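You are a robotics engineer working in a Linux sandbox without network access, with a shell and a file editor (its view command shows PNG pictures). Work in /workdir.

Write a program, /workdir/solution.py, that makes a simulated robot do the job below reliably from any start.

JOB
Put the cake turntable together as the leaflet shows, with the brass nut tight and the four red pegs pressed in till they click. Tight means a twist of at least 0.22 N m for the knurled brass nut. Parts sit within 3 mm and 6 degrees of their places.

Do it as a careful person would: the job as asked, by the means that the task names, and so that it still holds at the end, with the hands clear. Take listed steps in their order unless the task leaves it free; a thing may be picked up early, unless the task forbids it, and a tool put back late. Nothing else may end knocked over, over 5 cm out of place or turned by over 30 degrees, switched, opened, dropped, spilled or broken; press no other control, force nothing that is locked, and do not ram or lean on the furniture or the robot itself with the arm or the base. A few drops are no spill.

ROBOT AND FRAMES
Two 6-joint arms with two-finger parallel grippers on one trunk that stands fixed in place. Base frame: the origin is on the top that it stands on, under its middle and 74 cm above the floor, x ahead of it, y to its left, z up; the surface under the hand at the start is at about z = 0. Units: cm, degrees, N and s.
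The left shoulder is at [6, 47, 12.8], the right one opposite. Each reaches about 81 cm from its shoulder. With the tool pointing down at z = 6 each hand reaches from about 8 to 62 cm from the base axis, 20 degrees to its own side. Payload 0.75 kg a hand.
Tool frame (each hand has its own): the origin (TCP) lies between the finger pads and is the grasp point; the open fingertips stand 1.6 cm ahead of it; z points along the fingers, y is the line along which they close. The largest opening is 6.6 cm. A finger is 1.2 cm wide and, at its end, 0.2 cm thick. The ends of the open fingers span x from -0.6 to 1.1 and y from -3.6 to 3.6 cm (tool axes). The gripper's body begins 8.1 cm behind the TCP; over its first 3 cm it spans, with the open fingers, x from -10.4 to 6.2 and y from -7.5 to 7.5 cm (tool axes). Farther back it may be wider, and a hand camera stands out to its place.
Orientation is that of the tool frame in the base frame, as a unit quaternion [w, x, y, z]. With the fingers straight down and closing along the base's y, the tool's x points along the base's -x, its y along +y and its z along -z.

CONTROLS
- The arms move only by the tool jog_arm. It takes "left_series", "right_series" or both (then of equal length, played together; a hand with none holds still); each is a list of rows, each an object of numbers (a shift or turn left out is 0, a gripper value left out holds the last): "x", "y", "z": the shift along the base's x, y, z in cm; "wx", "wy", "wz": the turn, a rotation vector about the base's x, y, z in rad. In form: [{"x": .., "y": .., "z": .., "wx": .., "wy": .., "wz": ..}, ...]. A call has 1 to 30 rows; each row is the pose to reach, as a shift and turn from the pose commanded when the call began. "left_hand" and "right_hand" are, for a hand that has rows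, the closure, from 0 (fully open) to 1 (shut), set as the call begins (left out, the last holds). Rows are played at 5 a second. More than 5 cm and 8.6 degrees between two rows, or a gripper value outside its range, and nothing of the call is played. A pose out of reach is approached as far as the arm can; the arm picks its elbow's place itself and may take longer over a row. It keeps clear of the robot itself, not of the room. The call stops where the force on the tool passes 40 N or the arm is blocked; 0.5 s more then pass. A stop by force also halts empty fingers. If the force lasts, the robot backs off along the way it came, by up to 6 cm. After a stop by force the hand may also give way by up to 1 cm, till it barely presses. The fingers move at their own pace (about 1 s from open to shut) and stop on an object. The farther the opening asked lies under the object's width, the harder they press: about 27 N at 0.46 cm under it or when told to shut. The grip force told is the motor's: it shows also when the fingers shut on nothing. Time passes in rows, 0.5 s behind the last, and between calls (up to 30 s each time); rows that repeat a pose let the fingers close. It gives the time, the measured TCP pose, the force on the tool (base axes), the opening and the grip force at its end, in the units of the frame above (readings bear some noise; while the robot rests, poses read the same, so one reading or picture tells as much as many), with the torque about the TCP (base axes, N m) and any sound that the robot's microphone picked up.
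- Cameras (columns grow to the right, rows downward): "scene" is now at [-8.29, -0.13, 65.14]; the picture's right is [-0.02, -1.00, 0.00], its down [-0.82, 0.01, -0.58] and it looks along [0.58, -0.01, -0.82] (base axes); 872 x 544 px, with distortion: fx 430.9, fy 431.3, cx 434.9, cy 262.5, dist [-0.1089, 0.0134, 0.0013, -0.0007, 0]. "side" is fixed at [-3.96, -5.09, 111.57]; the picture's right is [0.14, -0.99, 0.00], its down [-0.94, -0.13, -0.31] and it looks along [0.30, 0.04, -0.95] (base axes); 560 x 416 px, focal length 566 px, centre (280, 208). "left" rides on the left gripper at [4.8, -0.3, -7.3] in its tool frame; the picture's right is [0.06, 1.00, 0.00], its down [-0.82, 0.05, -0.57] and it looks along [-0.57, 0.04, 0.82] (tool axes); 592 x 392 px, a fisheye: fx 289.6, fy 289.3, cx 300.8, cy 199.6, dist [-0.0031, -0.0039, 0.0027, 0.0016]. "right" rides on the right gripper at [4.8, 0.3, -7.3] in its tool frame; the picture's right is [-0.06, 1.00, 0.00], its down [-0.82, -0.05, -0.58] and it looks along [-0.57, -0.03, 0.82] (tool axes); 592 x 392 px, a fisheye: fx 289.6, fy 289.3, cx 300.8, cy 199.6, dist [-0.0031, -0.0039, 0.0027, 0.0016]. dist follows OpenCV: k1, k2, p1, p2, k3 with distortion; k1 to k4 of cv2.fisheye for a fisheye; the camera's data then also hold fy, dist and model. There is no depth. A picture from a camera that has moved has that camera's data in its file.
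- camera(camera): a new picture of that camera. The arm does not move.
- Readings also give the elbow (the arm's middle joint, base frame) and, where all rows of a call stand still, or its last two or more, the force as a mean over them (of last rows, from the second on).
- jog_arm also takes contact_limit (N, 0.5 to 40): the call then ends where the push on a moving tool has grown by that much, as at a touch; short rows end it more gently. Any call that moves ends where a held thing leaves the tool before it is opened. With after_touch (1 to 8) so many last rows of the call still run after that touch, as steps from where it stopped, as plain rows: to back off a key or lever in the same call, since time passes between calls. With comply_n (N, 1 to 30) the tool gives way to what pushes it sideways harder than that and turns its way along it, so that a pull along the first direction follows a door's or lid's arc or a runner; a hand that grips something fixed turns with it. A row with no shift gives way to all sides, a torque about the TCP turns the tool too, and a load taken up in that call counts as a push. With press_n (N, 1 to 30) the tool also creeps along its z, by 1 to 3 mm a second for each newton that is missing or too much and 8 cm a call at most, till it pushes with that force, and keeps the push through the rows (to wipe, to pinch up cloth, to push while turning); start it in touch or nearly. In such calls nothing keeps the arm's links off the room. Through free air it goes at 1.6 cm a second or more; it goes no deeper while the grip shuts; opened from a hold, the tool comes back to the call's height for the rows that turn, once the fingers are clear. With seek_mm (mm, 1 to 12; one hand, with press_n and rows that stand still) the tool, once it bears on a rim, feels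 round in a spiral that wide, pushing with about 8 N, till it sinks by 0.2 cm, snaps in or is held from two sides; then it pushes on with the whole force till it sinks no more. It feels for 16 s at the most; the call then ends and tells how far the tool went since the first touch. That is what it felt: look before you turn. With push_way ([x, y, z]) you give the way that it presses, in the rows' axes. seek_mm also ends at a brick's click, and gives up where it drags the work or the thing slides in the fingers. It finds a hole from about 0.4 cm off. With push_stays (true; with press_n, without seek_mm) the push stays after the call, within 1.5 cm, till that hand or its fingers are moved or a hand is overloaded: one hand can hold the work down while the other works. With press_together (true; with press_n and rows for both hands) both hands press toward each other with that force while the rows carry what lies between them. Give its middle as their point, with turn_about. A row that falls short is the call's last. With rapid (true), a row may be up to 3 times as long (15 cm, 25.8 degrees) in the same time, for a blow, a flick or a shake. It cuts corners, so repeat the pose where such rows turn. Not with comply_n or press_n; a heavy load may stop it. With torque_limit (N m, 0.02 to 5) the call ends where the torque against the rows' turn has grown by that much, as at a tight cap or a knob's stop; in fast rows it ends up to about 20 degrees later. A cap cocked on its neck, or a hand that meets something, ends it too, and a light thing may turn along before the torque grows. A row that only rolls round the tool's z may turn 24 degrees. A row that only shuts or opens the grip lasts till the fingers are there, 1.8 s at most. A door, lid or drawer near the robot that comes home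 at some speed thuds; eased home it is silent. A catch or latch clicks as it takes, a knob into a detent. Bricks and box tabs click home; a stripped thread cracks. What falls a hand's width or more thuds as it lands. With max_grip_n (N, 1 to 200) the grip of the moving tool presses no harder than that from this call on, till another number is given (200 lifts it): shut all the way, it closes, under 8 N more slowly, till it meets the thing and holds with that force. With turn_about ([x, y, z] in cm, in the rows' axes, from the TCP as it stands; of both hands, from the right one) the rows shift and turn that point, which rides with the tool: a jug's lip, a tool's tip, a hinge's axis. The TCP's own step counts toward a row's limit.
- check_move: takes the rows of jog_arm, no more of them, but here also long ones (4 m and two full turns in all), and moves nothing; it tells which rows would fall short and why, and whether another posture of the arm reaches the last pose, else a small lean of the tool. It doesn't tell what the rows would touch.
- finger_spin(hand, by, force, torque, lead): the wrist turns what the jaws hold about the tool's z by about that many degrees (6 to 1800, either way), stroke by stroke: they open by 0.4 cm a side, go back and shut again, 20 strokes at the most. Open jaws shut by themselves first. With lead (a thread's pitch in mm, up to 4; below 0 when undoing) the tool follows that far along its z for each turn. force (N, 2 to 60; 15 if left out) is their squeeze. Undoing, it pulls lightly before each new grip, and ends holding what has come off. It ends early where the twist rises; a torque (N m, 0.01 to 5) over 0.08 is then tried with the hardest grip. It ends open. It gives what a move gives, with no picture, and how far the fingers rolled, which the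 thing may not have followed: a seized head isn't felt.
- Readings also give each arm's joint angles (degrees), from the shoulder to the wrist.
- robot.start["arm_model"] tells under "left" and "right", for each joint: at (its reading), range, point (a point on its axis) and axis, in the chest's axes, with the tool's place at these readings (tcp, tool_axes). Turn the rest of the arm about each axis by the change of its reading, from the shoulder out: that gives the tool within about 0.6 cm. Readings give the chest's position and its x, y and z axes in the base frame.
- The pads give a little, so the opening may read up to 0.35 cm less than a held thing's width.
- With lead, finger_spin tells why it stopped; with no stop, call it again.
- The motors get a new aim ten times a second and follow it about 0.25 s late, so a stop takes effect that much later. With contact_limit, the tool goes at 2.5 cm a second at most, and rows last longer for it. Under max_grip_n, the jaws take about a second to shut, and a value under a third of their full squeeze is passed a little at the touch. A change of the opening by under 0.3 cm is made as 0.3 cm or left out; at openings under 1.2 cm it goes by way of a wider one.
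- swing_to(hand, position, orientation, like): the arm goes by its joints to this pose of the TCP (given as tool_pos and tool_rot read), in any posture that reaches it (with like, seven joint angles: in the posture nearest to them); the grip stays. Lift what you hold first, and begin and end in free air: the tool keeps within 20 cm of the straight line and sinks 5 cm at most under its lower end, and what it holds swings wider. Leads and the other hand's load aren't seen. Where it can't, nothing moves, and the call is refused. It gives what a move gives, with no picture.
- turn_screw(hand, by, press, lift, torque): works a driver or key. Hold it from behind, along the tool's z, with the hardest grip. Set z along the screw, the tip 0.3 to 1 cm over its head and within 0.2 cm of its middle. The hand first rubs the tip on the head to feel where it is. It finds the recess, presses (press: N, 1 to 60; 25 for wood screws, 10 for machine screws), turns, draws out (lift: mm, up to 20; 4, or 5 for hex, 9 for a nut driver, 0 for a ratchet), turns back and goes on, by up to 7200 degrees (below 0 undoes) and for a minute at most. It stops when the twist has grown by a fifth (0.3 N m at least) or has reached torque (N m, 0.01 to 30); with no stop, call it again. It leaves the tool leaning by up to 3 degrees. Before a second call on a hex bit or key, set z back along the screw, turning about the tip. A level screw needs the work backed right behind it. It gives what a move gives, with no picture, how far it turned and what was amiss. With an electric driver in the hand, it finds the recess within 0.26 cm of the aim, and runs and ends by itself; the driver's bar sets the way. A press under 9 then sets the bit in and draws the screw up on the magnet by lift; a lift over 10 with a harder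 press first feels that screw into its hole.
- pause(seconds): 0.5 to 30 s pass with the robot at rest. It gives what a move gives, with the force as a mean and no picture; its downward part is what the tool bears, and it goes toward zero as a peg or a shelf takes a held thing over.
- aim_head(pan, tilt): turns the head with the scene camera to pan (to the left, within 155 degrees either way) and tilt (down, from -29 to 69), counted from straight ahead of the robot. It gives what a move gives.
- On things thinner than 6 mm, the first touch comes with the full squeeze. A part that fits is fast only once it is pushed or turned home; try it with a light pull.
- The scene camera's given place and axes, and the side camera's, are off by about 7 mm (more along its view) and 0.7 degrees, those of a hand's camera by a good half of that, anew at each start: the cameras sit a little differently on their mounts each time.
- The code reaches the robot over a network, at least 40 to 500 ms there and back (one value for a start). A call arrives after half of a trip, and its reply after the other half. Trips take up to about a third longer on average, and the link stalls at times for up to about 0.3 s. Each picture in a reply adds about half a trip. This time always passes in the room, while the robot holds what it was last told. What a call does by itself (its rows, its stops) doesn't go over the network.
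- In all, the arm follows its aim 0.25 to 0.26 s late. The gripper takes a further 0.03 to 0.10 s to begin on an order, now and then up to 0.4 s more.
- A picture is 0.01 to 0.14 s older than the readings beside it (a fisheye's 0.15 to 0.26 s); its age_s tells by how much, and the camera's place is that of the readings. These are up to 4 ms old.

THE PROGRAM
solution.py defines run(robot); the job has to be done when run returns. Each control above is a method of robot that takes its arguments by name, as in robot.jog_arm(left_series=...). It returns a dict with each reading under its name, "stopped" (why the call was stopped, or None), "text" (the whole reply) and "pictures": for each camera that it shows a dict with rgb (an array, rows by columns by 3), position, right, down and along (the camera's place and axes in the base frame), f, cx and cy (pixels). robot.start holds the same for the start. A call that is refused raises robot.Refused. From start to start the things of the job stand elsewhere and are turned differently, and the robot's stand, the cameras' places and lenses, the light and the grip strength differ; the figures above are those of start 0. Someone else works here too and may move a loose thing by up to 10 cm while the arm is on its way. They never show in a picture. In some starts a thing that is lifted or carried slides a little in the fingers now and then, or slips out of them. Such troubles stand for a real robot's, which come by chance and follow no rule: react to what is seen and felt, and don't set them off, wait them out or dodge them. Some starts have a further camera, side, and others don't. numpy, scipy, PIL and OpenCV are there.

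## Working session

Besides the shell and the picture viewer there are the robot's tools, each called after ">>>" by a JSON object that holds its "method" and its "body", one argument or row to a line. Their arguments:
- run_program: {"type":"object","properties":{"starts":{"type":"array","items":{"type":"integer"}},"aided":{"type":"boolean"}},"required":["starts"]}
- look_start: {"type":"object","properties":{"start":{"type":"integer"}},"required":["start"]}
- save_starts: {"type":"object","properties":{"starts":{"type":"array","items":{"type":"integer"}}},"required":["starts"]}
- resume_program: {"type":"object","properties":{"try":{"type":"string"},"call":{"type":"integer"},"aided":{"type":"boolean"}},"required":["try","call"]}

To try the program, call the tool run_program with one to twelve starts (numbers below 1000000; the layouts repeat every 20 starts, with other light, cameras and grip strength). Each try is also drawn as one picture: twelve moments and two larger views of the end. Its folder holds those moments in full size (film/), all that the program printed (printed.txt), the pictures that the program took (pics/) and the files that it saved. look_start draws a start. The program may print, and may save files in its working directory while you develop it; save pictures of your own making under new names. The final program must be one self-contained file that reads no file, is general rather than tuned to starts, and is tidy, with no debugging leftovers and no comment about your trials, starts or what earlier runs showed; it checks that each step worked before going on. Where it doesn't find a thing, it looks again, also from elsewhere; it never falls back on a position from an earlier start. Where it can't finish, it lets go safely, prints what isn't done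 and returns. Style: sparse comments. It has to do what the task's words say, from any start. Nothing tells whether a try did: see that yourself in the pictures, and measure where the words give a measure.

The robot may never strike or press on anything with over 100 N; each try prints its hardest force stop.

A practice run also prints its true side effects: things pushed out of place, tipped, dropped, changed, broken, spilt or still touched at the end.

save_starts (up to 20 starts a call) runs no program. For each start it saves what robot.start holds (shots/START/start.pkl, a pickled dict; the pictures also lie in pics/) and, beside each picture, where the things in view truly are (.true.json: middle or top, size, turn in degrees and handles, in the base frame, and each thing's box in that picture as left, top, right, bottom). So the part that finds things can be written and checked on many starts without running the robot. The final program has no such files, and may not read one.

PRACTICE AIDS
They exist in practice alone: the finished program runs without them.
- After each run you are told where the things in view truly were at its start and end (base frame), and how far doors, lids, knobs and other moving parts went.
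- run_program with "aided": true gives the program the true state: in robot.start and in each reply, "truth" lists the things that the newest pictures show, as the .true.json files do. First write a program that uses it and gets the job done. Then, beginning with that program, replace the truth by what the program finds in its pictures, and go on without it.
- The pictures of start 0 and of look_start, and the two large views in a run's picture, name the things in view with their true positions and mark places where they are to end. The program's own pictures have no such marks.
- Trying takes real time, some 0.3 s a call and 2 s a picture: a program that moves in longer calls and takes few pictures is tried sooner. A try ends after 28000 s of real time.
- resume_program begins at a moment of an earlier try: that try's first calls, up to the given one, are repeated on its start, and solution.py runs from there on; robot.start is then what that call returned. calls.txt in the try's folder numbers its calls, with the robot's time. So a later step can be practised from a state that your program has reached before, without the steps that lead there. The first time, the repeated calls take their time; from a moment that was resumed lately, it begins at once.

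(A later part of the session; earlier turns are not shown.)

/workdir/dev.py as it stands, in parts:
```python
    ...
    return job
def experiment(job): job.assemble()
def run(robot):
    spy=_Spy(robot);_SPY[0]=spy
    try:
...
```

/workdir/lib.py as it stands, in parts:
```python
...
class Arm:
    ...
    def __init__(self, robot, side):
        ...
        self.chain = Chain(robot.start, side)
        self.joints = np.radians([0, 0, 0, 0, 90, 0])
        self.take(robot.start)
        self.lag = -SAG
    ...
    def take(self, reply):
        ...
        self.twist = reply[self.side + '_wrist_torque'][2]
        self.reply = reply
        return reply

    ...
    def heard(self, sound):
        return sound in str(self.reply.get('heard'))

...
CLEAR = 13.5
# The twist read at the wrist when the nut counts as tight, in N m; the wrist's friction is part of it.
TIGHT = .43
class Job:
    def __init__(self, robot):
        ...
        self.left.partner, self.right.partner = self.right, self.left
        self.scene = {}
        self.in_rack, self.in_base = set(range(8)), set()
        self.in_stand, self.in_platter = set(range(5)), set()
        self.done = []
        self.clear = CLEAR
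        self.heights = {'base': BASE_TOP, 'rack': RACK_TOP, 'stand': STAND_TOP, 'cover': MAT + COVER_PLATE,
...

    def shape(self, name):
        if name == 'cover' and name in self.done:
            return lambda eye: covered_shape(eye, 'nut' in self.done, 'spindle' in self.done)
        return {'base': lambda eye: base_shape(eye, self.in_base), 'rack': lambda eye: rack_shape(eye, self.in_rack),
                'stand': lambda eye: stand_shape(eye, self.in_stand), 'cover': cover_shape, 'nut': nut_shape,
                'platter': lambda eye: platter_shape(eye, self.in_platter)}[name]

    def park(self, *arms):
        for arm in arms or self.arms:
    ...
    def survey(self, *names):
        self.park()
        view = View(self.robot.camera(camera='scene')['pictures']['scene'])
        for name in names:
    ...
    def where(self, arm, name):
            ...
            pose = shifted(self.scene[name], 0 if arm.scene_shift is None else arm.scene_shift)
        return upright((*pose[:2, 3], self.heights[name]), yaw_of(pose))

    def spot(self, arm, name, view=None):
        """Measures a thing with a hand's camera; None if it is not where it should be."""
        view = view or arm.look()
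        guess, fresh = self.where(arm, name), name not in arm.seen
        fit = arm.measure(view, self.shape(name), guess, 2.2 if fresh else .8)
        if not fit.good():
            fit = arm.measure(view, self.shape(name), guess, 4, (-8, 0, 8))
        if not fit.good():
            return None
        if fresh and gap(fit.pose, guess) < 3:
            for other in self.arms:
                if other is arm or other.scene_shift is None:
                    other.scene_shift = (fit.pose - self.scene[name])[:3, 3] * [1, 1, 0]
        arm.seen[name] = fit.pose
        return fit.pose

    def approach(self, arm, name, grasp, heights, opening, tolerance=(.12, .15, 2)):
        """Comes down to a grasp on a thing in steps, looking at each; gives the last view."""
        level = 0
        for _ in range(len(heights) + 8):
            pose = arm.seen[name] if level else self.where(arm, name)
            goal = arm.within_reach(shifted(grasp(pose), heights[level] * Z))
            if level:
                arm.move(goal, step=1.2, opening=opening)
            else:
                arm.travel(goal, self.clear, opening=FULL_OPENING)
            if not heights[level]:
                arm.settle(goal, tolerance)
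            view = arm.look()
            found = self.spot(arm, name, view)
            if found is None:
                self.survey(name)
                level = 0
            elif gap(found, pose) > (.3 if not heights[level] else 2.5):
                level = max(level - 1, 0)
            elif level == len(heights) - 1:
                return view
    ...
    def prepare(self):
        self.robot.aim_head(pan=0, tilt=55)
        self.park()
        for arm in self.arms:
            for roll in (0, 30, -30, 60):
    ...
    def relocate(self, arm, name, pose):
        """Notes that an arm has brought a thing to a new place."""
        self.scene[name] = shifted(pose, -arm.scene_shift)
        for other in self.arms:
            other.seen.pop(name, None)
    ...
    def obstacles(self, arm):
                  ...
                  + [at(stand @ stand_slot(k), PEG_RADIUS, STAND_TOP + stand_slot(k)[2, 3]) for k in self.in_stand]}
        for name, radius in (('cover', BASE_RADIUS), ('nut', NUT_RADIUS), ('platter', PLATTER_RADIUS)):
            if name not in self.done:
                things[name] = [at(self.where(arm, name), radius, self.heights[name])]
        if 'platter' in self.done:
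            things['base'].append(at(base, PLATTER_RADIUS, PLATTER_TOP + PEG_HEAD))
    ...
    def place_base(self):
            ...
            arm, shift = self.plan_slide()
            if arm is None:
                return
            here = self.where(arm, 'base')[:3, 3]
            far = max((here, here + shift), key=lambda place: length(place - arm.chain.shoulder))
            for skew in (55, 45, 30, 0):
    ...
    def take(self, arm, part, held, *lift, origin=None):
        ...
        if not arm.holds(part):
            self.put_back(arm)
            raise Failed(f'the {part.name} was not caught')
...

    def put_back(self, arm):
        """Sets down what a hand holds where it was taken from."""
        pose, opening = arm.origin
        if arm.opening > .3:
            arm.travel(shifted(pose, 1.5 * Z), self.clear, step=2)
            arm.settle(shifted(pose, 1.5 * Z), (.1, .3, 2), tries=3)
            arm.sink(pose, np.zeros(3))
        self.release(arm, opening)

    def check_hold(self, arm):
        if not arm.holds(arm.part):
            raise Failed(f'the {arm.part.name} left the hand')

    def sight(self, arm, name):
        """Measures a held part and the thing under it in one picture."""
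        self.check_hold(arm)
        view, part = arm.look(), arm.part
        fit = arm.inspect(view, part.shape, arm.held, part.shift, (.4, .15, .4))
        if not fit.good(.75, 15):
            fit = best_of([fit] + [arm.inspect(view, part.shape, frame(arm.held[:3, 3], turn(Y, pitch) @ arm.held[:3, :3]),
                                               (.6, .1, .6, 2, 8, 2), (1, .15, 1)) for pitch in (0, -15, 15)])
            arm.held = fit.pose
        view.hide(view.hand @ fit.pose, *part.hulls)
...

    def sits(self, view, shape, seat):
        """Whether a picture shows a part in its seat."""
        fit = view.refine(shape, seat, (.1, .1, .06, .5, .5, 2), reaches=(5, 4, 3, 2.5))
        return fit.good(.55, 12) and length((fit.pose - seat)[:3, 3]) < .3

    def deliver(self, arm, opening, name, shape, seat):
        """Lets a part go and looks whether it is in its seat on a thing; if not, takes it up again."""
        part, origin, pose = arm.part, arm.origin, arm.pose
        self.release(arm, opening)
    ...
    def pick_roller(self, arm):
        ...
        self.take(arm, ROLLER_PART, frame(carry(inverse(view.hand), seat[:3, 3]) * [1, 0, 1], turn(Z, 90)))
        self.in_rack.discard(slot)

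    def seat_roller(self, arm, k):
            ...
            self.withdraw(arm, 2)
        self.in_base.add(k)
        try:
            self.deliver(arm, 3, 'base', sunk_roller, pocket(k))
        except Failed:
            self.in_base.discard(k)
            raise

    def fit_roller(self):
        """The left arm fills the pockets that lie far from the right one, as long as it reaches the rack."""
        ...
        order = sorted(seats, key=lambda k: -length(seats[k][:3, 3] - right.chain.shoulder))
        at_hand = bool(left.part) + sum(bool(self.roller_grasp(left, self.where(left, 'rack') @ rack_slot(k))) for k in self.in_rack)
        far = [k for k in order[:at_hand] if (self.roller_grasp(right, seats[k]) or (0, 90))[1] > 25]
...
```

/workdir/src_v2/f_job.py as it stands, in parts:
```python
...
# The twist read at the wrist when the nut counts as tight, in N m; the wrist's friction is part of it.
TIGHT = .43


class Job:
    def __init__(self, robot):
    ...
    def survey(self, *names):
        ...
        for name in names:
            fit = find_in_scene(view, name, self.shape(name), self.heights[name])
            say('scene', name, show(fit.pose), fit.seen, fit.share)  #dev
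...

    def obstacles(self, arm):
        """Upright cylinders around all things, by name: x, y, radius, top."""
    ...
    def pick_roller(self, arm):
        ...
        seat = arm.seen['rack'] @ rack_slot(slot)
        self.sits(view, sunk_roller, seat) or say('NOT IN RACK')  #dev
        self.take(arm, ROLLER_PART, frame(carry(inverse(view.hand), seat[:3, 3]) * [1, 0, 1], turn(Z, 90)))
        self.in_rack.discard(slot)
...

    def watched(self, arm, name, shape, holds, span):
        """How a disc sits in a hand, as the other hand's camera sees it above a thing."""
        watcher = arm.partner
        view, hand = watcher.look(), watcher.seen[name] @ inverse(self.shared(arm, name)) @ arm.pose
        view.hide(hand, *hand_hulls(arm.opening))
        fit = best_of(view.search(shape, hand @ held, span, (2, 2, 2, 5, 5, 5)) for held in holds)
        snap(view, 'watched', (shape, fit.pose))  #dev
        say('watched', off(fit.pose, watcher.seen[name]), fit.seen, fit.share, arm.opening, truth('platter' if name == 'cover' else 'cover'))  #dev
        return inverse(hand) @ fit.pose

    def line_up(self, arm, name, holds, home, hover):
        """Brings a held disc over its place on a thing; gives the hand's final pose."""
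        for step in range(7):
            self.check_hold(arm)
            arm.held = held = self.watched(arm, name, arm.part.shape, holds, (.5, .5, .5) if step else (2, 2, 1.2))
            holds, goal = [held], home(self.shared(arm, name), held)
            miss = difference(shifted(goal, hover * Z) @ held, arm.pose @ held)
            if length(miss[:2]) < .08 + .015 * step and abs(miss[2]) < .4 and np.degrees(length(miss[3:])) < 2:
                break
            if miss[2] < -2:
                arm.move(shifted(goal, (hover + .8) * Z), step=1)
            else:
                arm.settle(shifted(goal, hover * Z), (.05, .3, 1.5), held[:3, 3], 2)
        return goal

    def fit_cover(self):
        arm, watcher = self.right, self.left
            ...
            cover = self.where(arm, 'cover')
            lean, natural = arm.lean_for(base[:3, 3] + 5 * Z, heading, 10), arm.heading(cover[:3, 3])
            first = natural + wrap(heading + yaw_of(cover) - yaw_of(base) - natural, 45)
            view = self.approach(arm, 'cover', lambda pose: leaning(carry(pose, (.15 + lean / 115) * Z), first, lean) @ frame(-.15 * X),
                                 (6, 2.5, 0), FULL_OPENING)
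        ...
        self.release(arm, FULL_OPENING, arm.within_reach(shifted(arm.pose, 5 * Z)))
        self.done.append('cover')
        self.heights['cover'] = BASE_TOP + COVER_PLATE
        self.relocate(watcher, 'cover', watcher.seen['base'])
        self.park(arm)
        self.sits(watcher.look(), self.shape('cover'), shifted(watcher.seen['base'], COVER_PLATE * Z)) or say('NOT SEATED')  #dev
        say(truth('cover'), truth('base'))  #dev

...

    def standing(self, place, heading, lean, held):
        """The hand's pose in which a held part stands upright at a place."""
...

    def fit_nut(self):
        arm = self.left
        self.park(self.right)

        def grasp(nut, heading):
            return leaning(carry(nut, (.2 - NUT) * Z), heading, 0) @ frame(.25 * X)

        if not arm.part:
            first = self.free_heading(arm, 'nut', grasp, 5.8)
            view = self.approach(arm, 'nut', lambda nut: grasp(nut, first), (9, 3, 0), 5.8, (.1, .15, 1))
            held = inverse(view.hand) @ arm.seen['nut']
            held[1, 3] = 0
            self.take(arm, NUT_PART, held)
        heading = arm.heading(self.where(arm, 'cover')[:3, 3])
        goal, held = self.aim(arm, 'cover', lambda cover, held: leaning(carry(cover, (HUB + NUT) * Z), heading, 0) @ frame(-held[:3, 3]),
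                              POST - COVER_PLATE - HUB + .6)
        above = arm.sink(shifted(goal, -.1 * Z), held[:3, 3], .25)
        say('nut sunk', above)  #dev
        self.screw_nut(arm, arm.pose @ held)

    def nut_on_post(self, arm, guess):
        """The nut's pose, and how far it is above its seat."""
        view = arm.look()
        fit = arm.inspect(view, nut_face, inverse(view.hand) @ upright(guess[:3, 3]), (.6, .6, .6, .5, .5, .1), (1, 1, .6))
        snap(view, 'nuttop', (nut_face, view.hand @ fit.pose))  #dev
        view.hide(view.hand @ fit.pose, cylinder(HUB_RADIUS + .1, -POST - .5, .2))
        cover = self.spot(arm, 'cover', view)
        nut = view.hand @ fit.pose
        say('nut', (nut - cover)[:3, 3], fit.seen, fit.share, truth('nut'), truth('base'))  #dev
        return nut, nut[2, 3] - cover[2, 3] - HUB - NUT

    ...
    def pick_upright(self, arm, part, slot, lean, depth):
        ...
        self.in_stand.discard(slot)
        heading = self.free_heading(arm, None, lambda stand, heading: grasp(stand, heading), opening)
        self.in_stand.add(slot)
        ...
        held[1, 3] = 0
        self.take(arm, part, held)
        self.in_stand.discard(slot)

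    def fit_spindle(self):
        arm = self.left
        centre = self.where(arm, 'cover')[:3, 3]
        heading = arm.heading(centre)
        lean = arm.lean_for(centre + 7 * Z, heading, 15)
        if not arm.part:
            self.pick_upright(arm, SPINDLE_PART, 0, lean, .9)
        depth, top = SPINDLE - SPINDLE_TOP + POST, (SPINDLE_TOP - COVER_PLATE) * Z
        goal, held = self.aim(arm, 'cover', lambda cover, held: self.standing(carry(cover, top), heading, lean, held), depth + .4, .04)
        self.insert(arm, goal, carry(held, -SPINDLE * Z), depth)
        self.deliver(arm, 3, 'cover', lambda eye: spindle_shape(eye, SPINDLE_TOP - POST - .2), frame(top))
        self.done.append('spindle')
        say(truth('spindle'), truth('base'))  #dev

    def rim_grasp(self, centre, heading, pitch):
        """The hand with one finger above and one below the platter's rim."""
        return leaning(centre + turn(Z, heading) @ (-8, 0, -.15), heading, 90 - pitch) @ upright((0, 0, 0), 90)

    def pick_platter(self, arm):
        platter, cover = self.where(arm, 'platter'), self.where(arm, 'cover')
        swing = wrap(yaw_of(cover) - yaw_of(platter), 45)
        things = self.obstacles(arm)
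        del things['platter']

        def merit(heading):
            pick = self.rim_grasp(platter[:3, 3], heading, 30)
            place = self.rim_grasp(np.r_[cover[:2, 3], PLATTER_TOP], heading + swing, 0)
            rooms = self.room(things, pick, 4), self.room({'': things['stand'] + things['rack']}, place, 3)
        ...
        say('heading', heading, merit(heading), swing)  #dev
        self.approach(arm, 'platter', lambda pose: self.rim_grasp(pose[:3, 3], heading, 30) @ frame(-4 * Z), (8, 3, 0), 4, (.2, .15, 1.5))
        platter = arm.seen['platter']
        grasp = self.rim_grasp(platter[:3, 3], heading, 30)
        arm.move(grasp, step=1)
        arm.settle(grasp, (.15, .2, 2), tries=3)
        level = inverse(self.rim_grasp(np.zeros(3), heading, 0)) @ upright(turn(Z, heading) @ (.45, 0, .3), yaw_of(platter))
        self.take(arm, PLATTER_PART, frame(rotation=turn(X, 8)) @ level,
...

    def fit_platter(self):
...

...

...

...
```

```bash
cd /workdir; cp -r src src_v3; cat > e1.py <<'E'
from sub import *
# ---- state, finding
sub(J,"        self.scene = {}\n","        self.scene, self.askew = {}, set()\n")
sub(J,"        self.done = []\n","        self.done, self.doubts = [], []\n        self.base_place, self.threaded, self.misses = None, False, 0\n")
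method(J,'shape','''
    def shape(self, name):
        if name == 'cover' and name in self.done:
            return lambda eye: covered_shape(eye, 'nut' in self.done, 'spindle' in self.done)
        return {'base': lambda eye: base_shape(eye, self.in_base), 'rack': lambda eye: rack_shape(eye, self.in_rack),
                'stand': lambda eye: stand_shape(eye, self.in_stand), 'cover': cover_shape, 'nut': nut_shape,
                'platter': lambda eye: platter_shape(eye, self.in_platter)}[name]
''')
method(J,'survey','''
    def overviews(self):
        """Pictures of the table from one place after another."""
        self.park()
        for pan in (0, 25, -25):
            if pan != self.pan:
                self.pan = pan
                self.robot.aim_head(pan=pan, tilt=55)
            yield View(self.robot.camera(camera='scene')['pictures']['scene'])
        if 'side' in self.robot.start['pictures']:
            yield View(self.robot.camera(camera='side')['pictures']['side'])
        for arm in self.arms:
            if not arm.part:
                arm.travel(leaning((26, .4 * arm.chain.shoulder[1], 30), arm.heading(40 * X), 35), self.clear + 3, opening=FULL_OPENING)
                view = arm.look()
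                self.park(arm)
                yield view

    def survey(self, *names):
        """Finds things anywhere on the table; a loose part may also lie tilted or on top of something."""
        missing = list(names)
        for view in self.overviews():
            for name in list(missing):
                fit = find_level(view, name, self.shape(name), self.heights[name])
                self.askew.discard(name)
                if not fit.good(.6) and name in LOOSE and name not in self.done:
                    fit = find_askew(view, name, self.shape(name), self.heights[name])
                    self.askew.add(name)
                say('scene', name, show(fit.pose), fit.seen, fit.share, self.askew)  #dev
                snap(view, 'scene_' + name, (self.shape(name), fit.pose))  #dev
                if fit.good(.6):
                    self.scene[name] = fit.pose
                    missing.remove(name)
                    for arm in self.arms:
                        arm.seen.pop(name, None)
            if not missing:
                return
        raise Failed(f'the {missing[0]} is not to be seen')
''')
sub(J,"self.base_place, self.threaded, self.misses = None, False, 0","self.pan = self.base_place = None\n        self.threaded, self.misses = False, 0")
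sub(J,"        self.robot.aim_head(pan=0, tilt=55)\n        self.park()\n","        self.park()\n")
sub(J,"        return upright((*pose[:2, 3], self.heights[name]), yaw_of(pose))","        return pose if name in self.askew else upright((*pose[:2, 3], self.heights[name]), yaw_of(pose))")
method(J,'spot','''
    def spot(self, arm, name, view=None):
        """Measures a thing with a hand's camera; None if it is not where it should be."""
        view, shape = view or arm.look(), self.shape(name)
        guess, fresh = self.where(arm, name), name not in arm.seen
        if name in self.askew:
            fit = view.hunt(shape, guess, (4, 4, 3) if fresh else (1, 1, 1), (0,) if name == 'nut' else (-15, 0, 15))
        elif name == 'platter' and name in self.done:
            fit = self.spot_platter(arm, view, guess)
        else:
            fit = arm.measure(view, shape, guess, 2.2 if fresh else .8)
            if not fit.good():
                fit = arm.measure(view, shape, guess, 4, (-8, 0, 8))
        say(arm.side, name, show(fit.pose), fit.seen, fit.share, np.degrees(arm.offsets).round(1))  #dev
        snap(view, name, (shape, fit.pose))  #dev
        if not fit.good():
            return None
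        if fresh and gap(fit.pose, guess) < 3 and name not in self.askew:
            for other in self.arms:
                if other is arm or other.scene_shift is None:
                    other.scene_shift = (fit.pose - self.scene[name])[:3, 3] * [1, 1, 0]
        arm.seen[name] = fit.pose
        return fit.pose

    def spot_platter(self, arm, view, guess):
        """The mounted platter spins freely, so its turn is searched for by its holes and pegs."""
        fit = arm.measure(view, lambda eye: platter_face(eye, self.in_platter), guess, .8)
        if not fit.good():
            fit = arm.measure(view, platter_rim, guess, 4)
        marks = best_of(view.refine(lambda eye: platter_marks(eye, self.in_platter), fit.pose @ upright((0, 0, 0), yaw),
                                    (.05, .05, .01, .01, .01, 2), reaches=(6, 4, 2.5)) for yaw in sorted(range(-42, 46, 3), key=abs))
        say('marks', off(marks.pose, fit.pose), marks.seen, marks.share)  #dev
        if marks.good(.65, 10):
            fit.pose = frame(fit.pose[:3, 3], marks.pose[:3, :3])
        return fit
''')
sub(J,"# The twist read","# The parts that lie free on the table.\nLOOSE = ('cover', 'nut', 'platter')\n# The twist read")
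sub(J,"""        self.scene[name] = shifted(pose, -arm.scene_shift)
""","""        self.scene[name] = shifted(pose, 0 if arm.scene_shift is None else -arm.scene_shift)
""")
sub(J,"""        for name, radius in (('cover', BASE_RADIUS), ('nut', NUT_RADIUS), ('platter', PLATTER_RADIUS)):
            if name not in self.done:
                things[name] = [at(self.where(arm, name), radius, self.heights[name])]
""","""        for name, radius in zip(LOOSE, (BASE_RADIUS, NUT_RADIUS, PLATTER_RADIUS)):
            if name not in self.done:
                things[name] = [at(self.where(arm, name), radius, self.where(arm, name)[2, 3])]
""")
sub(J,"""            if arm is None:
                return
""","""            if arm is None:
                self.base_place = self.scene['base']
                return
""")
# ---- holding
method(J,'take','''
    def take(self, arm, part, held, *lift):
        """Shuts the hand on a part and lifts it."""
        lift = lift or [arm.within_reach(shifted(arm.pose, 3 * Z))]
        arm.part, arm.held, arm.origin = part, held, (arm.opening, arm.pose, lift)
        arm.grip(0)
        arm.move(*lift, step=1)
        say('width', part.name, arm.opening, show(held))  #dev
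        self.check_hold(arm)
''')
method(J,'put_back','''
    def put_back(self, arm):
        """Sets down what a hand holds where it was taken from."""
        opening, pose, lift = arm.origin
        arm.travel(lift[-1], self.clear + 1, step=2)
        arm.move(*lift[-2::-1], shifted(pose, 1.2 * Z), step=1)
        arm.settle(shifted(pose, 1.2 * Z), (.08, .3, 2), tries=3)
        arm.sink(pose, np.zeros(3))
        self.release(arm, opening, arm.within_reach(arm.pose @ frame(-5 * Z)))

    def secure(self, arm):
        """Follows up a part that is not properly in the hand."""
        part = arm.part
        arm.grip(0, 5)
        if not arm.holds(part):
            say('LOST', part.name, arm.opening)  #dev
            if arm.opening > .3:
                self.put_back(arm)
            arm.part = None
            if part.name in LOOSE:
                self.survey(part.name)
''')
method(J,'sight','''
    def sight(self, arm, name, detail=None):
        """Measures a held part and the thing under it in one picture; a detail of that thing counts most."""
        self.check_hold(arm)
        view, part = arm.look(), arm.part
        fit = arm.inspect(view, part.shape, arm.held, part.shift, (.4, .15, .4))
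        if not fit.good(.75, 15):
            slid = best_of(arm.inspect(view, part.shape, frame(arm.held[:3, 3], turn(Y, pitch) @ arm.held[:3, :3]),
                                       (.6, .1, .6, 2, 8, 2), (1, .15, 1)) for pitch in (0, -15, 15))
            say('slid', off(slid.pose, arm.held), slid.seen, slid.share)  #dev
            if slid.good(max(.75, fit.share + .15), 15):
                fit = slid
        say('held', off(fit.pose, arm.held), fit.seen, fit.share, arm.opening)  #dev
        snap(view, 'held', (part.shape, view.hand @ fit.pose))  #dev
        view.hide(view.hand @ fit.pose, *part.hulls)
        pose = self.spot(arm, name, view)
        if pose is None:
            self.survey(name)
            raise Failed(f'the {name} was not where it had been')
        if detail:
            close = view.refine(detail, pose, (.15, .15, .005, .01, .01, .01), reaches=(5, 4, 3, 2.5))
            say('detail', off(close.pose, pose)[:2], close.seen, close.share)  #dev
            pose = close.pose if close.good(.7, 12) else pose
        return pose, fit.pose
''')
method(J,'aim','''
    def aim(self, arm, name, home, hover, tolerance=.06, detail=None, rise=0):
        """Carries a part over its place on a thing and lines it up; gives the hand's final pose and the part's hold."""
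        arm.travel(arm.within_reach(shifted(home(self.where(arm, name), arm.held), (hover + 2) * Z)), self.clear + 1)
        for step in range(8):
            pose, held = self.sight(arm, name, detail)
            goal, point = home(pose, held), held[:3, 3]

            def miss():
                return length((carry(goal, point) - carry(arm.pose, point))[:2])

            say('to go', carry(goal, point) - carry(arm.pose, point))  #dev
            if step and miss() < .45:
                if rise:
                    arm.move(shifted(goal, (hover + .15) * Z), step=.5)
                arm.settle(shifted(goal, hover * Z), (tolerance, .28, 1.5), point, 5)
                say('settled', carry(goal, point) - carry(arm.pose, point))  #dev
                if miss() < tolerance + .03 + .01 * step:
                    self.check_hold(arm)
                    return goal, held
                arm.move(arm.within_reach(shifted(goal, (hover + rise + 1) * Z)), step=1)
            arm.move(shifted(goal, (hover + rise + .2) * Z), step=1)
        raise Failed(f'the {arm.part.name} could not be lined up')
''')
method(J,'sits','''
    def sits(self, view, shape, seat):
        """Whether a picture shows a part in its seat."""
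        fit = view.refine(shape, seat, (.1, .1, .06, .5, .5, 2), reaches=(5, 4, 3, 2.5))
        say('sits', off(fit.pose, seat), fit.seen, fit.share)  #dev
        snap(view, 'sits', (shape, fit.pose))  #dev
        return fit.good(.55, 12) and length((fit.pose - seat)[:3, 3]) < .35
''')
method(J,'deliver','''
    def seated(self, arm, name, check):
        """Looks, if need be a second time from higher up, whether a check on a thing holds."""
        for again in (False, True):
            if again:
                arm.move(arm.within_reach(shifted(arm.pose, 1.5 * Z)), step=1)
            view = arm.look()
            found = self.spot(arm, name, view)
            if found is not None and check(view, found):
                return True
        return False

    def deliver(self, arm, name, check):
        """Lets a part go and looks whether it is in its seat on a thing; if not, takes it up again."""
        part, pose = arm.part, arm.pose
        self.release(arm, 3)
        if not self.seated(arm, name, check):
            arm.move(pose, step=1)
            arm.settle(pose, (.15, .2, 2), tries=3)
            arm.part = part
            arm.grip(0)
            self.withdraw(arm, 3)
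''')
sub(J,"""        self.sits(view, sunk_roller, seat) or say('NOT IN RACK')  #dev
""","")
sub(J,"""        self.in_rack.discard(slot)
""","")
sub(J,"""        self.in_base.add(k)
        try:
            self.deliver(arm, 3, 'base', sunk_roller, pocket(k))
        except Failed:
            self.in_base.discard(k)
            raise
""","""        self.in_base.add(k)
        try:
            self.deliver(arm, 'base', lambda view, base: self.sits(view, sunk_roller, base @ pocket(k)))
        except Failed:
            self.in_base.discard(k)
            raise
        self.in_rack.discard(min(self.in_rack))
""")
sub(J,"at_hand = bool(left.part) + sum(","at_hand = sum(")
E
python3 e1.py; python3 build.py dev; python3 dig.py 'watched' 025_start4[0-3] | head -50
```

```text
== runs/025_start40
[213 299s] watched [-0.23 -0.11 3.68 -0.36 0.75 46.21] 186 0.88 5.1 [([36.1, 2.1, 11.3], -38.0, 1)]
[215 300s] watched [ 0.02 -0.04 2.94 -0.16 0.65 44.63] 187 0.87 5.1 [([36.3, 2.2, 10.7], -39.0, 0)]
[218 304s] watched [-0.02 -0.05 0.34 0.18 -0.08 44.99] 183 0.78 5.1 [([36.2, 2.2, 8.2], -39.0, 0)]
[351 519s] watched [ 0.02 -0.1 9.68 -1.62 0.21 0.86] 129 0.87 0.76 [([36.4, 2.4, 16.1], -83.0, 2)]
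[353 522s] watched [ 0.19 0.16 6.21 -0.43 -0.54 0.09] 151 0.82 0.78 [([36.6, 2.7, 12.6], -83.0, 1)]
[356 525s] watched [-0.02 0.06 4.97 0.53 -0.03 -0.48] 160 0.82 0.78 [([36.4, 2.6, 11.4], -84.0, 0)]
[358 527s] watched [-0.08 -0.07 3.6 1.04 0.4 -0.65] 164 0.91 0.78 [([36.3, 2.5, 10.0], -85.0, 1)]
[364 540s] watched [-0.14 -0.01 3.49 0.52 -0.21 -0.14] 172 0.87 2.58 [([36.2, 2.5, 9.9], -84.0, 0)]
== runs/025_start41
[216 390s] watched [-0.2 -0.26 3.35 1.05 0.81 44.98] 183 0.81 5.11 [([38.7, 5.4, 11.1], -34.0, 1)]
[219 394s] watched [-0.05 -0.05 3.01 0.67 0.06 45.87] 183 0.77 5.11 [([38.9, 5.6, 10.7], -33.0, 0)]
[222 400s] watched [ 0.06 -0.16 0.4 0.71 -0.21 43.46] 180 0.68 5.11 [([39.0, 5.5, 8.1], -34.0, 0)]
[342 660s] watched [-0.63 -0.78 10.23 -2.04 -1.61 -0.49] 121 0.76 0.76 [([38.4, 4.7, 16.5], -80.0, 3)]
[344 664s] watched [-0.27 0.22 6. -0.31 0.06 -0.15] 159 0.82 0.76 [([38.7, 5.7, 12.3], -79.0, 1)]
[347 668s] watched [0.09 0.15 5.05 0.15 0.62 0.84] 160 0.8 0.76 [([38.9, 5.6, 11.4], -78.0, 0)]
[350 671s] watched [-0.05 -0.07 4.98 0.86 -0.75 1.1 ] 160 0.78 0.76 [([38.9, 5.5, 11.3], -78.0, 1)]
[352 675s] watched [-0.02 -0.04 3.76 1.29 0.39 1.27] 164 0.87 0.76 [([38.9, 5.5, 10.1], -78.0, 1)]
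[358 690s] watched [-0.03 0.12 3.59 0.3 -0.11 3.63] 178 0.85 2.56 [([38.9, 5.6, 9.9], -76.0, 0)]
== runs/025_start42
[221 307s] watched [-0.06 -0.01 3.69 -0.45 0.29 45.41] 186 0.83 5.1 [([39.2, 5.3, 11.3], -35.0, 0)]
[224 312s] watched [-0.12 0.08 0.37 0.19 -0.1 45.06] 185 0.81 5.1 [([39.2, 5.3, 8.1], -36.0, 0)]
[355 538s] watched [-0.43 -0.63 10.68 -3.85 -1.37 -0.99] 128 0.84 0.78 [([39.0, 4.8, 17.0], -81.0, 4)]
[357 540s] watched [ 0.14 0.15 5.68 0.59 -0.15 0.16] 157 0.88 0.78 [([39.3, 5.7, 12.1], -80.0, 1)]
[360 543s] watched [0.03 0.03 5.42 0.06 0.17 0.28] 159 0.85 0.78 [([39.2, 5.5, 11.8], -80.0, 1)]
[362 546s] watched [-0.1 0.03 3.69 0.85 0.52 0.11] 165 0.87 0.78 [([39.0, 5.5, 10.1], -80.0, 1)]
[368 559s] watched [ 0.02 0.11 3.49 0.11 -0.47 1.94] 171 0.82 2.58 [([39.2, 5.6, 9.9], -78.0, 0)]
== runs/025_start43
[210 268s] watched [-0.4 -0.02 3.83 0.57 0.96 44.75] 187 0.8 4.98 [([36.9, 2.8, 11.4], -45.0, 1)]
[213 270s] watched [ 0.04 -0.02 2.96 -0.35 -0.03 45.21] 189 0.83 4.98 [([37.3, 2.8, 10.7], -45.0, 1)]
[216 274s] watched [-0.13 0.18 0.59 0.61 -0.88 43.52] 185 0.7 4.9 [([37.2, 2.9, 8.3], -48.0, 1)]
[347 480s] watched [-0.5 -0.85 10.64 -3.85 -0.32 -1.64] 131 0.83 0.77 [([36.7, 2.3, 17.0], -92.0, 4)]
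[349 483s] watched [-0.07 0.17 5.85 0. 0.11 -0.18] 151 0.9 0.77 [([37.1, 3.4, 12.2], -91.0, 0)]
[352 485s] watched [0.11 0.04 4.9 0.52 0.49 0.66] 158 0.94 0.77 [([37.3, 3.3, 11.3], -90.0, 1)]
[354 487s] watched [-0.06 0.07 4.28 -0.1 0.12 0.59] 161 0.97 0.77 [([37.1, 3.3, 10.7], -90.0, 0)]
[356 489s] watched [-0.06 0.05 4.24 -1.44 0.1 0.61] 164 0.95 0.77 [([37.1, 3.3, 10.7], -90.0, 2)]
[358 490s] watched [-0.05 0.06 4.25 -1.51 0.11 0.61] 164 0.96 0.77 [([37.1, 3.3, 10.7], -90.0, 2)]
[360 491s] watched [-0.07 0.06 4.24 -1.65 -0.37 0.74] 166 0.93 0.77 [([37.1, 3.3, 10.7], -90.0, 2)]
[362 493s] watched [-0.11 0.15 4.24 -1.91 -0.51 0.48] 165 0.94 0.77 [([37.1, 3.4, 10.7], -90.0, 2)]
[364 494s] watched [-0.03 0.07 4.24 -1.75 -0.42 0.88] 165 0.93 0.77 [([37.1, 3.3, 10.7], -89.0, 2)]
[366 496s] watched [-0.04 -0.07 3.5 0.07 0.2 1.15] 165 0.93 0.77 [([37.1, 3.1, 9.9], -89.0, 0)]
[372 508s] watched [-0.09 -0.1 3.47 -0.01 0.21 3.09] 169 0.95 2.57 [([37.1, 3.2, 9.9], -87.0, 0)]
```

```bash
cd /workdir; cat > e2.py <<'E'
from sub import *
method(D,'find_in_scene','''
SEARCHES = {
    'base': (TEAL, [(0, disc_kernel(0, 9.5, 2))], np.arange(-20, 25, 5), (1.2, 1.2, 0)),
    'cover': (DARK, [(0, disc_kernel(0, 9.5, 1.5))], np.arange(-20, 25, 5), (1.2, 1.2, 0)),
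    'platter': (BRIGHT, [(0, disc_kernel(0, 10.8, 1.5))], np.arange(-45, 45, 6), (1.2, 1.2, 0)),
    'nut': (BRASS, [(0, disc_kernel(1.4, 2.3, 1))], (0,), (.8, .8, 0)),
    'rack': (WOOD, [(a, board_kernel(2.4, 18.8, a)) for a in (0, 4, -4, 8, -8, 12, -12)], (-1.5, 0, 1.5), (1.2, 7, 0)),
    'stand': (RED, [(a, peg_row_kernel(a)) for a in (0, 6, -6, 12, -12)], (-2, 0, 2), (1.2, 5.5, 0))}


def find_level(view, name, shape, z):
    """Searches the whole table for a part or rack that stands level at a known height."""
    cue, kernels, yaws, span = SEARCHES[name]
    spread = (5, 5, .3, .5, .5, .1 if name == 'nut' else 40)
    fits = []
    for widen in (0, 3.5):
        for yaw, kernel in kernels:
            for place in view.peaks(view.log @ CUES[cue], z, kernel, 5):
                fits.append(view.search(shape, upright(place, yaw), np.add(span, (widen, widen, 0)), spread, yaws, tries=3))
                if fits[-1].good(.9):
                    return fits[-1]
        if best_of(fits).good(.7):
            break
    return best_of(fits)


def find_askew(view, name, shape, z):
    """Searches the whole table for a loose part that lies on top of something or leans on it."""
    cue, [(_, kernel)], yaws, _ = SEARCHES[name]
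    return best_of(view.hunt(shape, upright(place), (2.5, 2.5, 1.5), yaws[::2])
                   for up in (1, 4, 7) for place in view.peaks(view.log @ CUES[cue], z + up, kernel, 2))
''',0)
sub(J,"""lambda pose: leaning(carry(pose, (.15 + lean / 115) * Z), first, lean) @ frame(-.15 * X),""","""lambda pose: tipped(pose) @ leaning((.15 + lean / 115) * Z, first, lean) @ frame(-.15 * X),""")
sub(J,"""        self.done.append('cover')
        self.heights['cover'] = BASE_TOP + COVER_PLATE
        self.relocate(watcher, 'cover', watcher.seen['base'])
        self.park(arm)
        self.sits(watcher.look(), self.shape('cover'), shifted(watcher.seen['base'], COVER_PLATE * Z)) or say('NOT SEATED')  #dev
""","""        self.mounted(watcher, 'cover', shifted(watcher.seen['base'], COVER_PLATE * Z))
""")
sub(J,"""    def obstacles(self, arm):""","""    def mounted(self, arm, name, pose):
        self.done.append(name)
        self.askew.discard(name)
        self.heights[name] = BASE_TOP + COVER_PLATE if name == 'cover' else PLATTER_TOP
        self.relocate(arm, name, pose)

    def obstacles(self, arm):""")
method(J,'watched','''
    def watched(self, arm, name, shape, holds, span):
        """How a disc sits in a hand, as the other hand's camera sees it above a thing."""
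        watcher = arm.partner
        view, hand = watcher.look(), watcher.seen[name] @ inverse(self.shared(arm, name)) @ arm.pose
        view.hide(hand, *hand_hulls(arm.opening))
        fit = best_of(view.search(shape, hand @ held, span, (2, 2, 2, 5, 5, 5)) for held in holds)
        if not fit.good(.6):
            fit = best_of([fit, view.hunt(shape, hand @ holds[0], (3, 3, 2), (-10, 0, 10))])
        snap(view, 'watched', (shape, fit.pose))  #dev
        say('watched', off(fit.pose, watcher.seen[name]), fit.seen, fit.share, arm.opening, truth('platter' if name == 'cover' else 'cover'))  #dev
        if not fit.good(.45):
            raise Failed(f'the part over the {name} is not to be seen')
        return inverse(hand) @ fit.pose
''')
method(J,'line_up','''
    def line_up(self, arm, name, holds, home, hover):
        """Brings a held disc over its place on a thing; gives the hand's final pose."""
        for step in range(9):
            self.check_hold(arm)
            arm.held = held = self.watched(arm, name, arm.part.shape, holds, (.5, .5, .5) if step else (2, 2, 1.2))
            holds, goal = [held], home(self.shared(arm, name), held)
            miss = difference(shifted(goal, hover * Z) @ held, arm.pose @ held)
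            if length(miss[:2]) < .08 + .015 * step and abs(miss[2]) < .4 and np.degrees(length(miss[3:])) < 2 + .25 * step:
                return goal
            if miss[2] < -2:
                arm.move(shifted(goal, (hover + .8) * Z), step=1)
            else:
                arm.settle(shifted(goal, hover * Z), (.05, .3, 1.5), held[:3, 3], 2)
        raise Failed(f'the {arm.part.name} could not be lined up')
''')
method(J,'fit_nut','''
    def nut_grasp(self, nut, heading, depth=NUT - .2):
        """Holds the nut on the axis that the hand rolls about."""
        return tipped(nut) @ leaning(-depth * Z, heading, 0) @ frame(.26 * X)

    def start_nut(self):
        """Sets the nut on the post, and keeps hold of it."""
        arm = self.left
        self.park(self.right)
        if not arm.part:
            first = self.free_heading(arm, 'nut', self.nut_grasp, 5.8)
            view = self.approach(arm, 'nut', lambda nut: self.nut_grasp(nut, first), (9, 3, 0), 5.8, (.1, .15, 1))
            if gap(arm.seen['nut'], self.where(arm, 'cover')) < .4 and tilt_of(arm.seen['nut']) < 8:
                return arm.seen['nut']
            held = inverse(view.hand) @ arm.seen['nut']
            held[1, 3] = 0
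            self.take(arm, NUT_PART, held)
        heading = arm.heading(self.where(arm, 'cover')[:3, 3])
        goal, held = self.aim(arm, 'cover', lambda cover, held: self.standing(carry(cover, (HUB + NUT) * Z), heading, 0, held),
                              POST - COVER_PLATE - HUB + .6, .05, post_shape)
        above = arm.sink(shifted(goal, -.1 * Z), held[:3, 3], .25)
        cover, held = self.sight(arm, 'cover', post_shape)
        say('nut sunk', above, (arm.pose @ held - cover)[:3, 3], truth('nut'), truth('base'))  #dev
        if gap(arm.pose @ held, cover) > .2:
            self.withdraw(arm, 1.5)
        arm.part = None
        return arm.pose @ held
''')
method(J,'nut_on_post','''
    def nut_on_post(self, arm):
        """Looks for the nut on the post; tells how far it is above its seat."""
        for again in (False, True):
            if again:
                arm.move(shifted(arm.pose, 2 * Z), step=1)
            view = arm.look()
            fit = arm.inspect(view, nut_face, inverse(view.hand) @ upright(self.nut[:3, 3]), (.6, .6, .6, .5, .5, .1), (1, 1, .6))
            snap(view, 'nuttop', (nut_face, view.hand @ fit.pose))  #dev
            view.hide(view.hand @ fit.pose, cylinder(HUB_RADIUS + .1, -POST - .5, .2))
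            cover, nut = self.spot(arm, 'cover', view), view.hand @ fit.pose
            say('nut', cover is not None and (nut - cover)[:3, 3], fit.seen, fit.share, truth('nut'), truth('base'))  #dev
            if cover is not None and fit.good(.5) and gap(nut, cover) < .5:
                self.nut = nut
                return nut[2, 3] - cover[2, 3] - HUB - NUT
        self.askew.add('nut')
        self.relocate(arm, 'nut', self.nut)
        self.nut = None
        raise Failed('the nut is not on the post')
''')
method(J,'screw_nut','''
    def fit_nut(self):
        """Turns the nut stroke by stroke till it is down and has proved tight in two grips."""
        arm = self.left
        if self.nut is None:
            self.nut = self.start_nut()
        else:
            arm.grip(FULL_OPENING)
            heading = arm.heading(self.nut[:3, 3])
            self.approach(arm, 'cover', lambda cover: self.nut_grasp(shifted(cover, (HUB + NUT + .8) * Z), heading), (5, 1), FULL_OPENING)
        high, proofs = 1.0, 0
        for _ in range(14):
            start = np.degrees(arm.joints[5])
            tight = arm.holds(NUT_PART) and not arm.roll(160, 10 if high > .4 else 3, torque_limit=.15) and arm.tighten(TIGHT)
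            tight, turned = tight and arm.holds(NUT_PART), np.degrees(arm.joints[5]) - start
            say('stroke', turned, arm.opening, arm.twist, arm.force)  #dev
            arm.grip(FULL_OPENING)
            if not tight or np.degrees(arm.joints[5]) > 100:
                arm.roll(-160, 20)
            high = self.nut_on_post(arm)
            proofs = (1 + proofs * (turned < 25)) * (tight and high < .55)
            if proofs == 2:
                self.release(arm, FULL_OPENING)
                self.done.append('nut')
                return self.relocate(arm, 'cover', arm.seen['cover'])
            arm.settle(self.nut_grasp(upright(self.nut[:3, 3]), yaw_of(arm.pose) + 180, min(1.0, high + NUT - .35)), (.08, .12, 1.2), tries=4)
            arm.grip(0)
            arm.sink(shifted(arm.pose, -.4 * Z), np.zeros(3))
        raise Failed('the nut did not come tight')
''')
sub(J,"""self.pan = self.base_place = None
        self.threaded, self.misses = False, 0""","""self.pan = self.base_place = self.nut = None
        self.misses = 0""")
sub(J,"""        self.take(arm, part, held)
        self.in_stand.discard(slot)
""","""        self.take(arm, part, held)
""")
sub(J,"self.free_heading(arm, None, lambda stand, heading: grasp(stand, heading), opening)","self.free_heading(arm, None, grasp, opening)")
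method(J,'fit_spindle','''
    def fit_spindle(self):
        arm = self.left
        centre = self.where(arm, 'cover')[:3, 3]
        heading = arm.heading(centre)
        lean = self.lean(arm, centre + 7 * Z, heading, 15)
        if not arm.part:
            self.pick_upright(arm, SPINDLE_PART, 0, lean, .9)
        depth, top = SPINDLE - SPINDLE_TOP + POST, (SPINDLE_TOP - COVER_PLATE) * Z

        def stands(view, cover):
            bore = view.colours(carry(cover, (POST - COVER_PLATE) * Z + .25 * radials(12)))
            say('bore', np.median(bore, 0), np.median(bore @ CUES[TEAL]), len(bore))  #dev
            return self.sits(view, lambda eye: spindle_shape(eye, SPINDLE_TOP - POST - .2), cover @ frame(top)) and np.median(bore @ CUES[TEAL]) < .45

        goal, held = self.aim(arm, 'cover', lambda cover, held: self.standing(carry(cover, top), heading, lean, held),
                              depth + .4, .04, lambda eye: post_shape(eye, True), .8)
        self.insert(arm, goal, carry(held, -SPINDLE * Z), depth)
        self.deliver(arm, 'cover', stands)
        self.in_stand.discard(0)
        self.done.append('spindle')
        say(truth('spindle'), truth('base'))  #dev
''')
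sub(J,"""    def standing(self,""","""    def lean(self, arm, place, heading, least):
        lean = arm.lean_for(place, heading, least)
        if lean is None:
            raise Failed('the turntable is out of reach')
        return lean

    def standing(self,""")
sub(J,"lean, natural = arm.lean_for(base[:3, 3] + 5 * Z, heading, 10), arm.heading(cover[:3, 3])","lean, natural = self.lean(arm, base[:3, 3] + 5 * Z, heading, 10), arm.heading(cover[:3, 3])")
method(J,'rim_grasp','''
    def rim_grasp(self, platter, heading, pitch):
        """The hand with one finger above and one below the platter's rim."""
        return tipped(platter) @ leaning(turn(Z, heading) @ (-8, 0, -.15), heading, 90 - pitch) @ upright((0, 0, 0), 90)
''')
sub(J,"pick = self.rim_grasp(platter[:3, 3], heading, 30)","pick = self.rim_grasp(platter, heading, 30)")
sub(J,"self.rim_grasp(np.r_[cover[:2, 3], PLATTER_TOP], heading + swing, 0)","self.rim_grasp(frame((*cover[:2, 3], PLATTER_TOP)), heading + swing, 0)")
sub(J,"self.rim_grasp(pose[:3, 3], heading, 30) @","self.rim_grasp(pose, heading, 30) @")
sub(J,"grasp = self.rim_grasp(platter[:3, 3], heading, 30)","grasp = self.rim_grasp(platter, heading, 30)")
sub(J,"self.rim_grasp(np.zeros(3), heading, 0)","self.rim_grasp(frame(), heading, 0)")
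sub(J,"self.rim_grasp(platter[:3, 3] + up * Z, heading, pitch) for up, pitch in ((8, 0), (14, -6))","self.rim_grasp(frame((*platter[:2, 3], max(z, platter[2, 3] + up))), heading, pitch)\n                    for z, up, pitch in ((12, 4, 0), (18, 7, -6))")
s=open(J).read();i=s.index("        seat, lying = carry(goal, arm.held[:3, 3]), arm.held");j=s.index("    def fit_peg(self):")
open(J,'w').write(s[:i]+'''        point, lying = arm.held[:3, 3], arm.held
        for wobble in np.vstack([np.zeros(3), .2 * radials(5), .36 * radials(7)]):
            if wobble.any():
                arm.settle(shifted(goal, wobble + 1.4 * Z), (.07, .3, 2), point, 3)
            for _ in range(2):
                arm.sink(shifted(goal, wobble - .15 * Z), point, .25)
                lying = self.watched(arm, 'cover', platter_shape, [lying], (.5, .5, .8))
                if (arm.pose @ lying)[2, 3] < PLATTER_TOP + .3:
                    return self.leave_platter(arm, arm.pose @ lying)
        self.withdraw(arm, 3)

    def leave_platter(self, arm, platter):
        self.release(arm, 2.6, arm.pose @ frame(-5 * Z))
        self.askew.add('platter')
        self.relocate(arm, 'platter', platter)
        self.clear = CLEAR + 2.5
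        self.park(arm)
        platter = arm.pose @ self.watched(arm, 'cover', platter_shape, [inverse(arm.pose) @ platter], (.5, .5, .8))
        if platter[2, 3] > PLATTER_TOP + .4 or tilt_of(platter) > 3 or gap(platter, self.where(arm, 'cover')) > .6:
            raise Failed('the platter is not seated')
        self.mounted(arm, 'platter', platter)

'''+s[j:])
method(J,'fit_peg','''
    def fit_peg(self):
        arm, k, slot = self.left, len(self.in_platter), max(self.in_stand)
        self.park(self.right)
        hole = (self.where(arm, 'platter') @ peg_hole(k))[:3, 3]
        heading = arm.heading(hole)
        lean = self.lean(arm, hole + 4 * Z, heading, 20)
        if not arm.part:
            self.pick_upright(arm, PEG_PART, slot, lean, .95)
        aside = turn(Z, heading) @ PEG_TRIES[self.misses]
        goal, held = self.aim(arm, 'platter', lambda platter, held: self.standing(carry(platter @ peg_hole(k), PEG_HEAD * Z) + aside, heading, lean, held),
                              PEG - PEG_HEAD + .3, .04, lambda eye: ring(.4, peg_hole(k)[:3, 3], 28, DARK), .8)
        point = carry(held, -PEG * Z)
        arm.sounds.clear()
        arm.sink(shifted(goal, .1 * Z), point, .25)
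        touch = carry(arm.pose, point)[2]
        say('sunk', carry(goal, point) - carry(arm.pose, point), arm.force)  #dev
        for force in (12, 16, 20, 25):
            arm.press(force, 5)
            say('press', force, carry(goal, point) - carry(arm.pose, point), arm.force)  #dev
            if arm.heard('snap') or touch - carry(arm.pose, point)[2] < .1:
                break
        if not arm.heard('snap'):
            self.withdraw(arm, 1.2)
        self.in_stand.discard(slot)
        self.in_platter.add(k)
        self.release(arm, 3.3)
        if not self.seated(arm, 'platter', lambda view, platter: self.sits(view, peg_shape, platter @ peg_hole(k) @ frame(PEG_HEAD * Z))):
            self.doubts.append(f'peg {k + 1} clicked, but was not seen in its hole')
        say(truth('peg', hole, 2), truth('platter'), truth('base'))  #dev
''')
sub(J,"TIGHT = .43\n","TIGHT = .43\n# Where a peg is aimed, one try after another, from where its hole is seen.\nPEG_TRIES = np.vstack([np.zeros((2, 3)), .12 * np.array([X, -X, Y, -Y]), .2 * radials(8)])\n")
s=open(J).read();i=s.index("    def persist(self")
open(J,'w').write(s[:i]+'''    def persist(self, step, tries=6):
        """Repeats a step that has failed, from where things are then."""
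        for self.misses in range(tries):
            checkpoint(self, step.__name__)  #dev
            try:
                return step()
            except (Failed, self.robot.Refused) as trouble:
                say('TROUBLE', trouble)  #dev
                if self.misses == tries - 1:
                    raise
            for arm in self.arms:
                if arm.part:
                    self.secure(arm)

    def assemble(self):
        if not self.scene:
            self.persist(self.prepare, 2)
        while 'cover' not in self.done:
            if self.base_place is None or gap(self.where(self.right, 'base'), self.base_place) > 4:
                self.persist(self.place_base, 3)
            self.persist(self.fit_roller if self.in_rack else self.fit_cover)
        for name, step in (('nut', self.fit_nut), ('spindle', self.fit_spindle), ('platter', self.fit_platter)):
            if name not in self.done:
                self.persist(step)
        while self.in_stand:
            self.persist(self.fit_peg, len(PEG_TRIES))

    def clear_away(self, arm):
        if arm.part and arm.holds(arm.part):
            self.put_back(arm)
        elif arm.opening < FULL_OPENING - .5:
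            arm.grip(min(arm.opening + 1.5, FULL_OPENING))
        self.park(arm)

    def left_undone(self):
        return ([f'{8 - len(self.in_base)} rollers'] * (len(self.in_base) < 8)
                + [f'the {name}' for name in ('cover', 'nut', 'spindle', 'platter') if name not in self.done]
                + [f'{4 - len(self.in_platter)} pegs'] * (len(self.in_platter) < 4) + self.doubts)

    def work(self):
        for step in (self.assemble, lambda: self.clear_away(self.left), lambda: self.clear_away(self.right)):
            try:
                step()
            except Exception as trouble:
                note(_tb.format_exc())  #dev
                print('Gave up:', trouble)
        undone = self.left_undone()
        print('Not done: ' + ', '.join(undone) if undone else 'The turntable is assembled.')


def run(robot):
    Job(robot).work()
''')
sub(A,"        self.reply = reply\n        return reply","        self.sounds.append(str(reply.get('heard')))\n        return reply")
sub(A,"        self.joints = np.radians([0, 0, 0, 0, 90, 0])\n","        self.joints, self.sounds = np.radians([0, 0, 0, 0, 90, 0]), []\n")
sub(A,"return sound in str(self.reply.get('heard'))","return any(sound in heard for heard in self.sounds)")
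sub('dev.py',"def experiment(job): job.assemble()","def experiment(job):\n    job.work()\n    if job.pan is not None: job.robot.camera(camera='scene')")
E
python3 e2.py; python3 build.py dev; grep -n "reply" src/f_job.py dev.py | cut -c1-160; cat t_scene.py
```

```text
dev.py:39:            arms=[dict(_plain(a,('robot','rays','reply','chain','partner')),chain=vars(a.chain),part=a.part and a.part.name) for a in job.arms],lens=j
dev.py:45:        a=Arm.__new__(Arm);c=Chain.__new__(Chain);vars(c).update(d['chain']);vars(a).update(d);a.chain=c;a.part=a.part and globals()[a.part.upper()+'_
from lib import *
import pickle,json,glob,time,sys
np.set_printoptions(precision=2,suppress=True,linewidth=200)
T={'base':(base_shape,BASE_TOP,'turntable base'),'cover':(cover_shape,MAT+COVER_PLATE,'roller cover'),'platter':(platter_shape,MAT+PLATTER,'turntable platter'),'nut':(nut_shape,MAT+NUT,'knurled brass nut'),'rack':(rack_shape,RACK_TOP,'roller'),'stand':(stand_shape,STAND_TOP,'steel spindle')}
t0=time.time()
for s in range(20):
    st=pickle.load(open(f'shots/{s}/start.pkl','rb'));v=View(st['pictures']['scene']);th=json.load(open(f'shots/{s}/pics/000_scene.true.json'))['things']
    o=''
    for n,(sh,z,tn) in T.items():
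        f=find_in_scene(v,n,sh,z);tt=[t for t in th if t['name']==tn];p=f.pose@(stand_slot(0) if n=='stand' else np.eye(4))
        e=p[:2,3]-np.mean([t['centre'] for t in tt],0)[:2]
        o+=f"{n[:4]} {e[0]:4.1f},{e[1]:4.1f} {wrap(yaw_of(p)-tt[0]['yaw'],45):3.0f} {f.share:.2f}|"
    print(s,o)
print(time.time()-t0)
```

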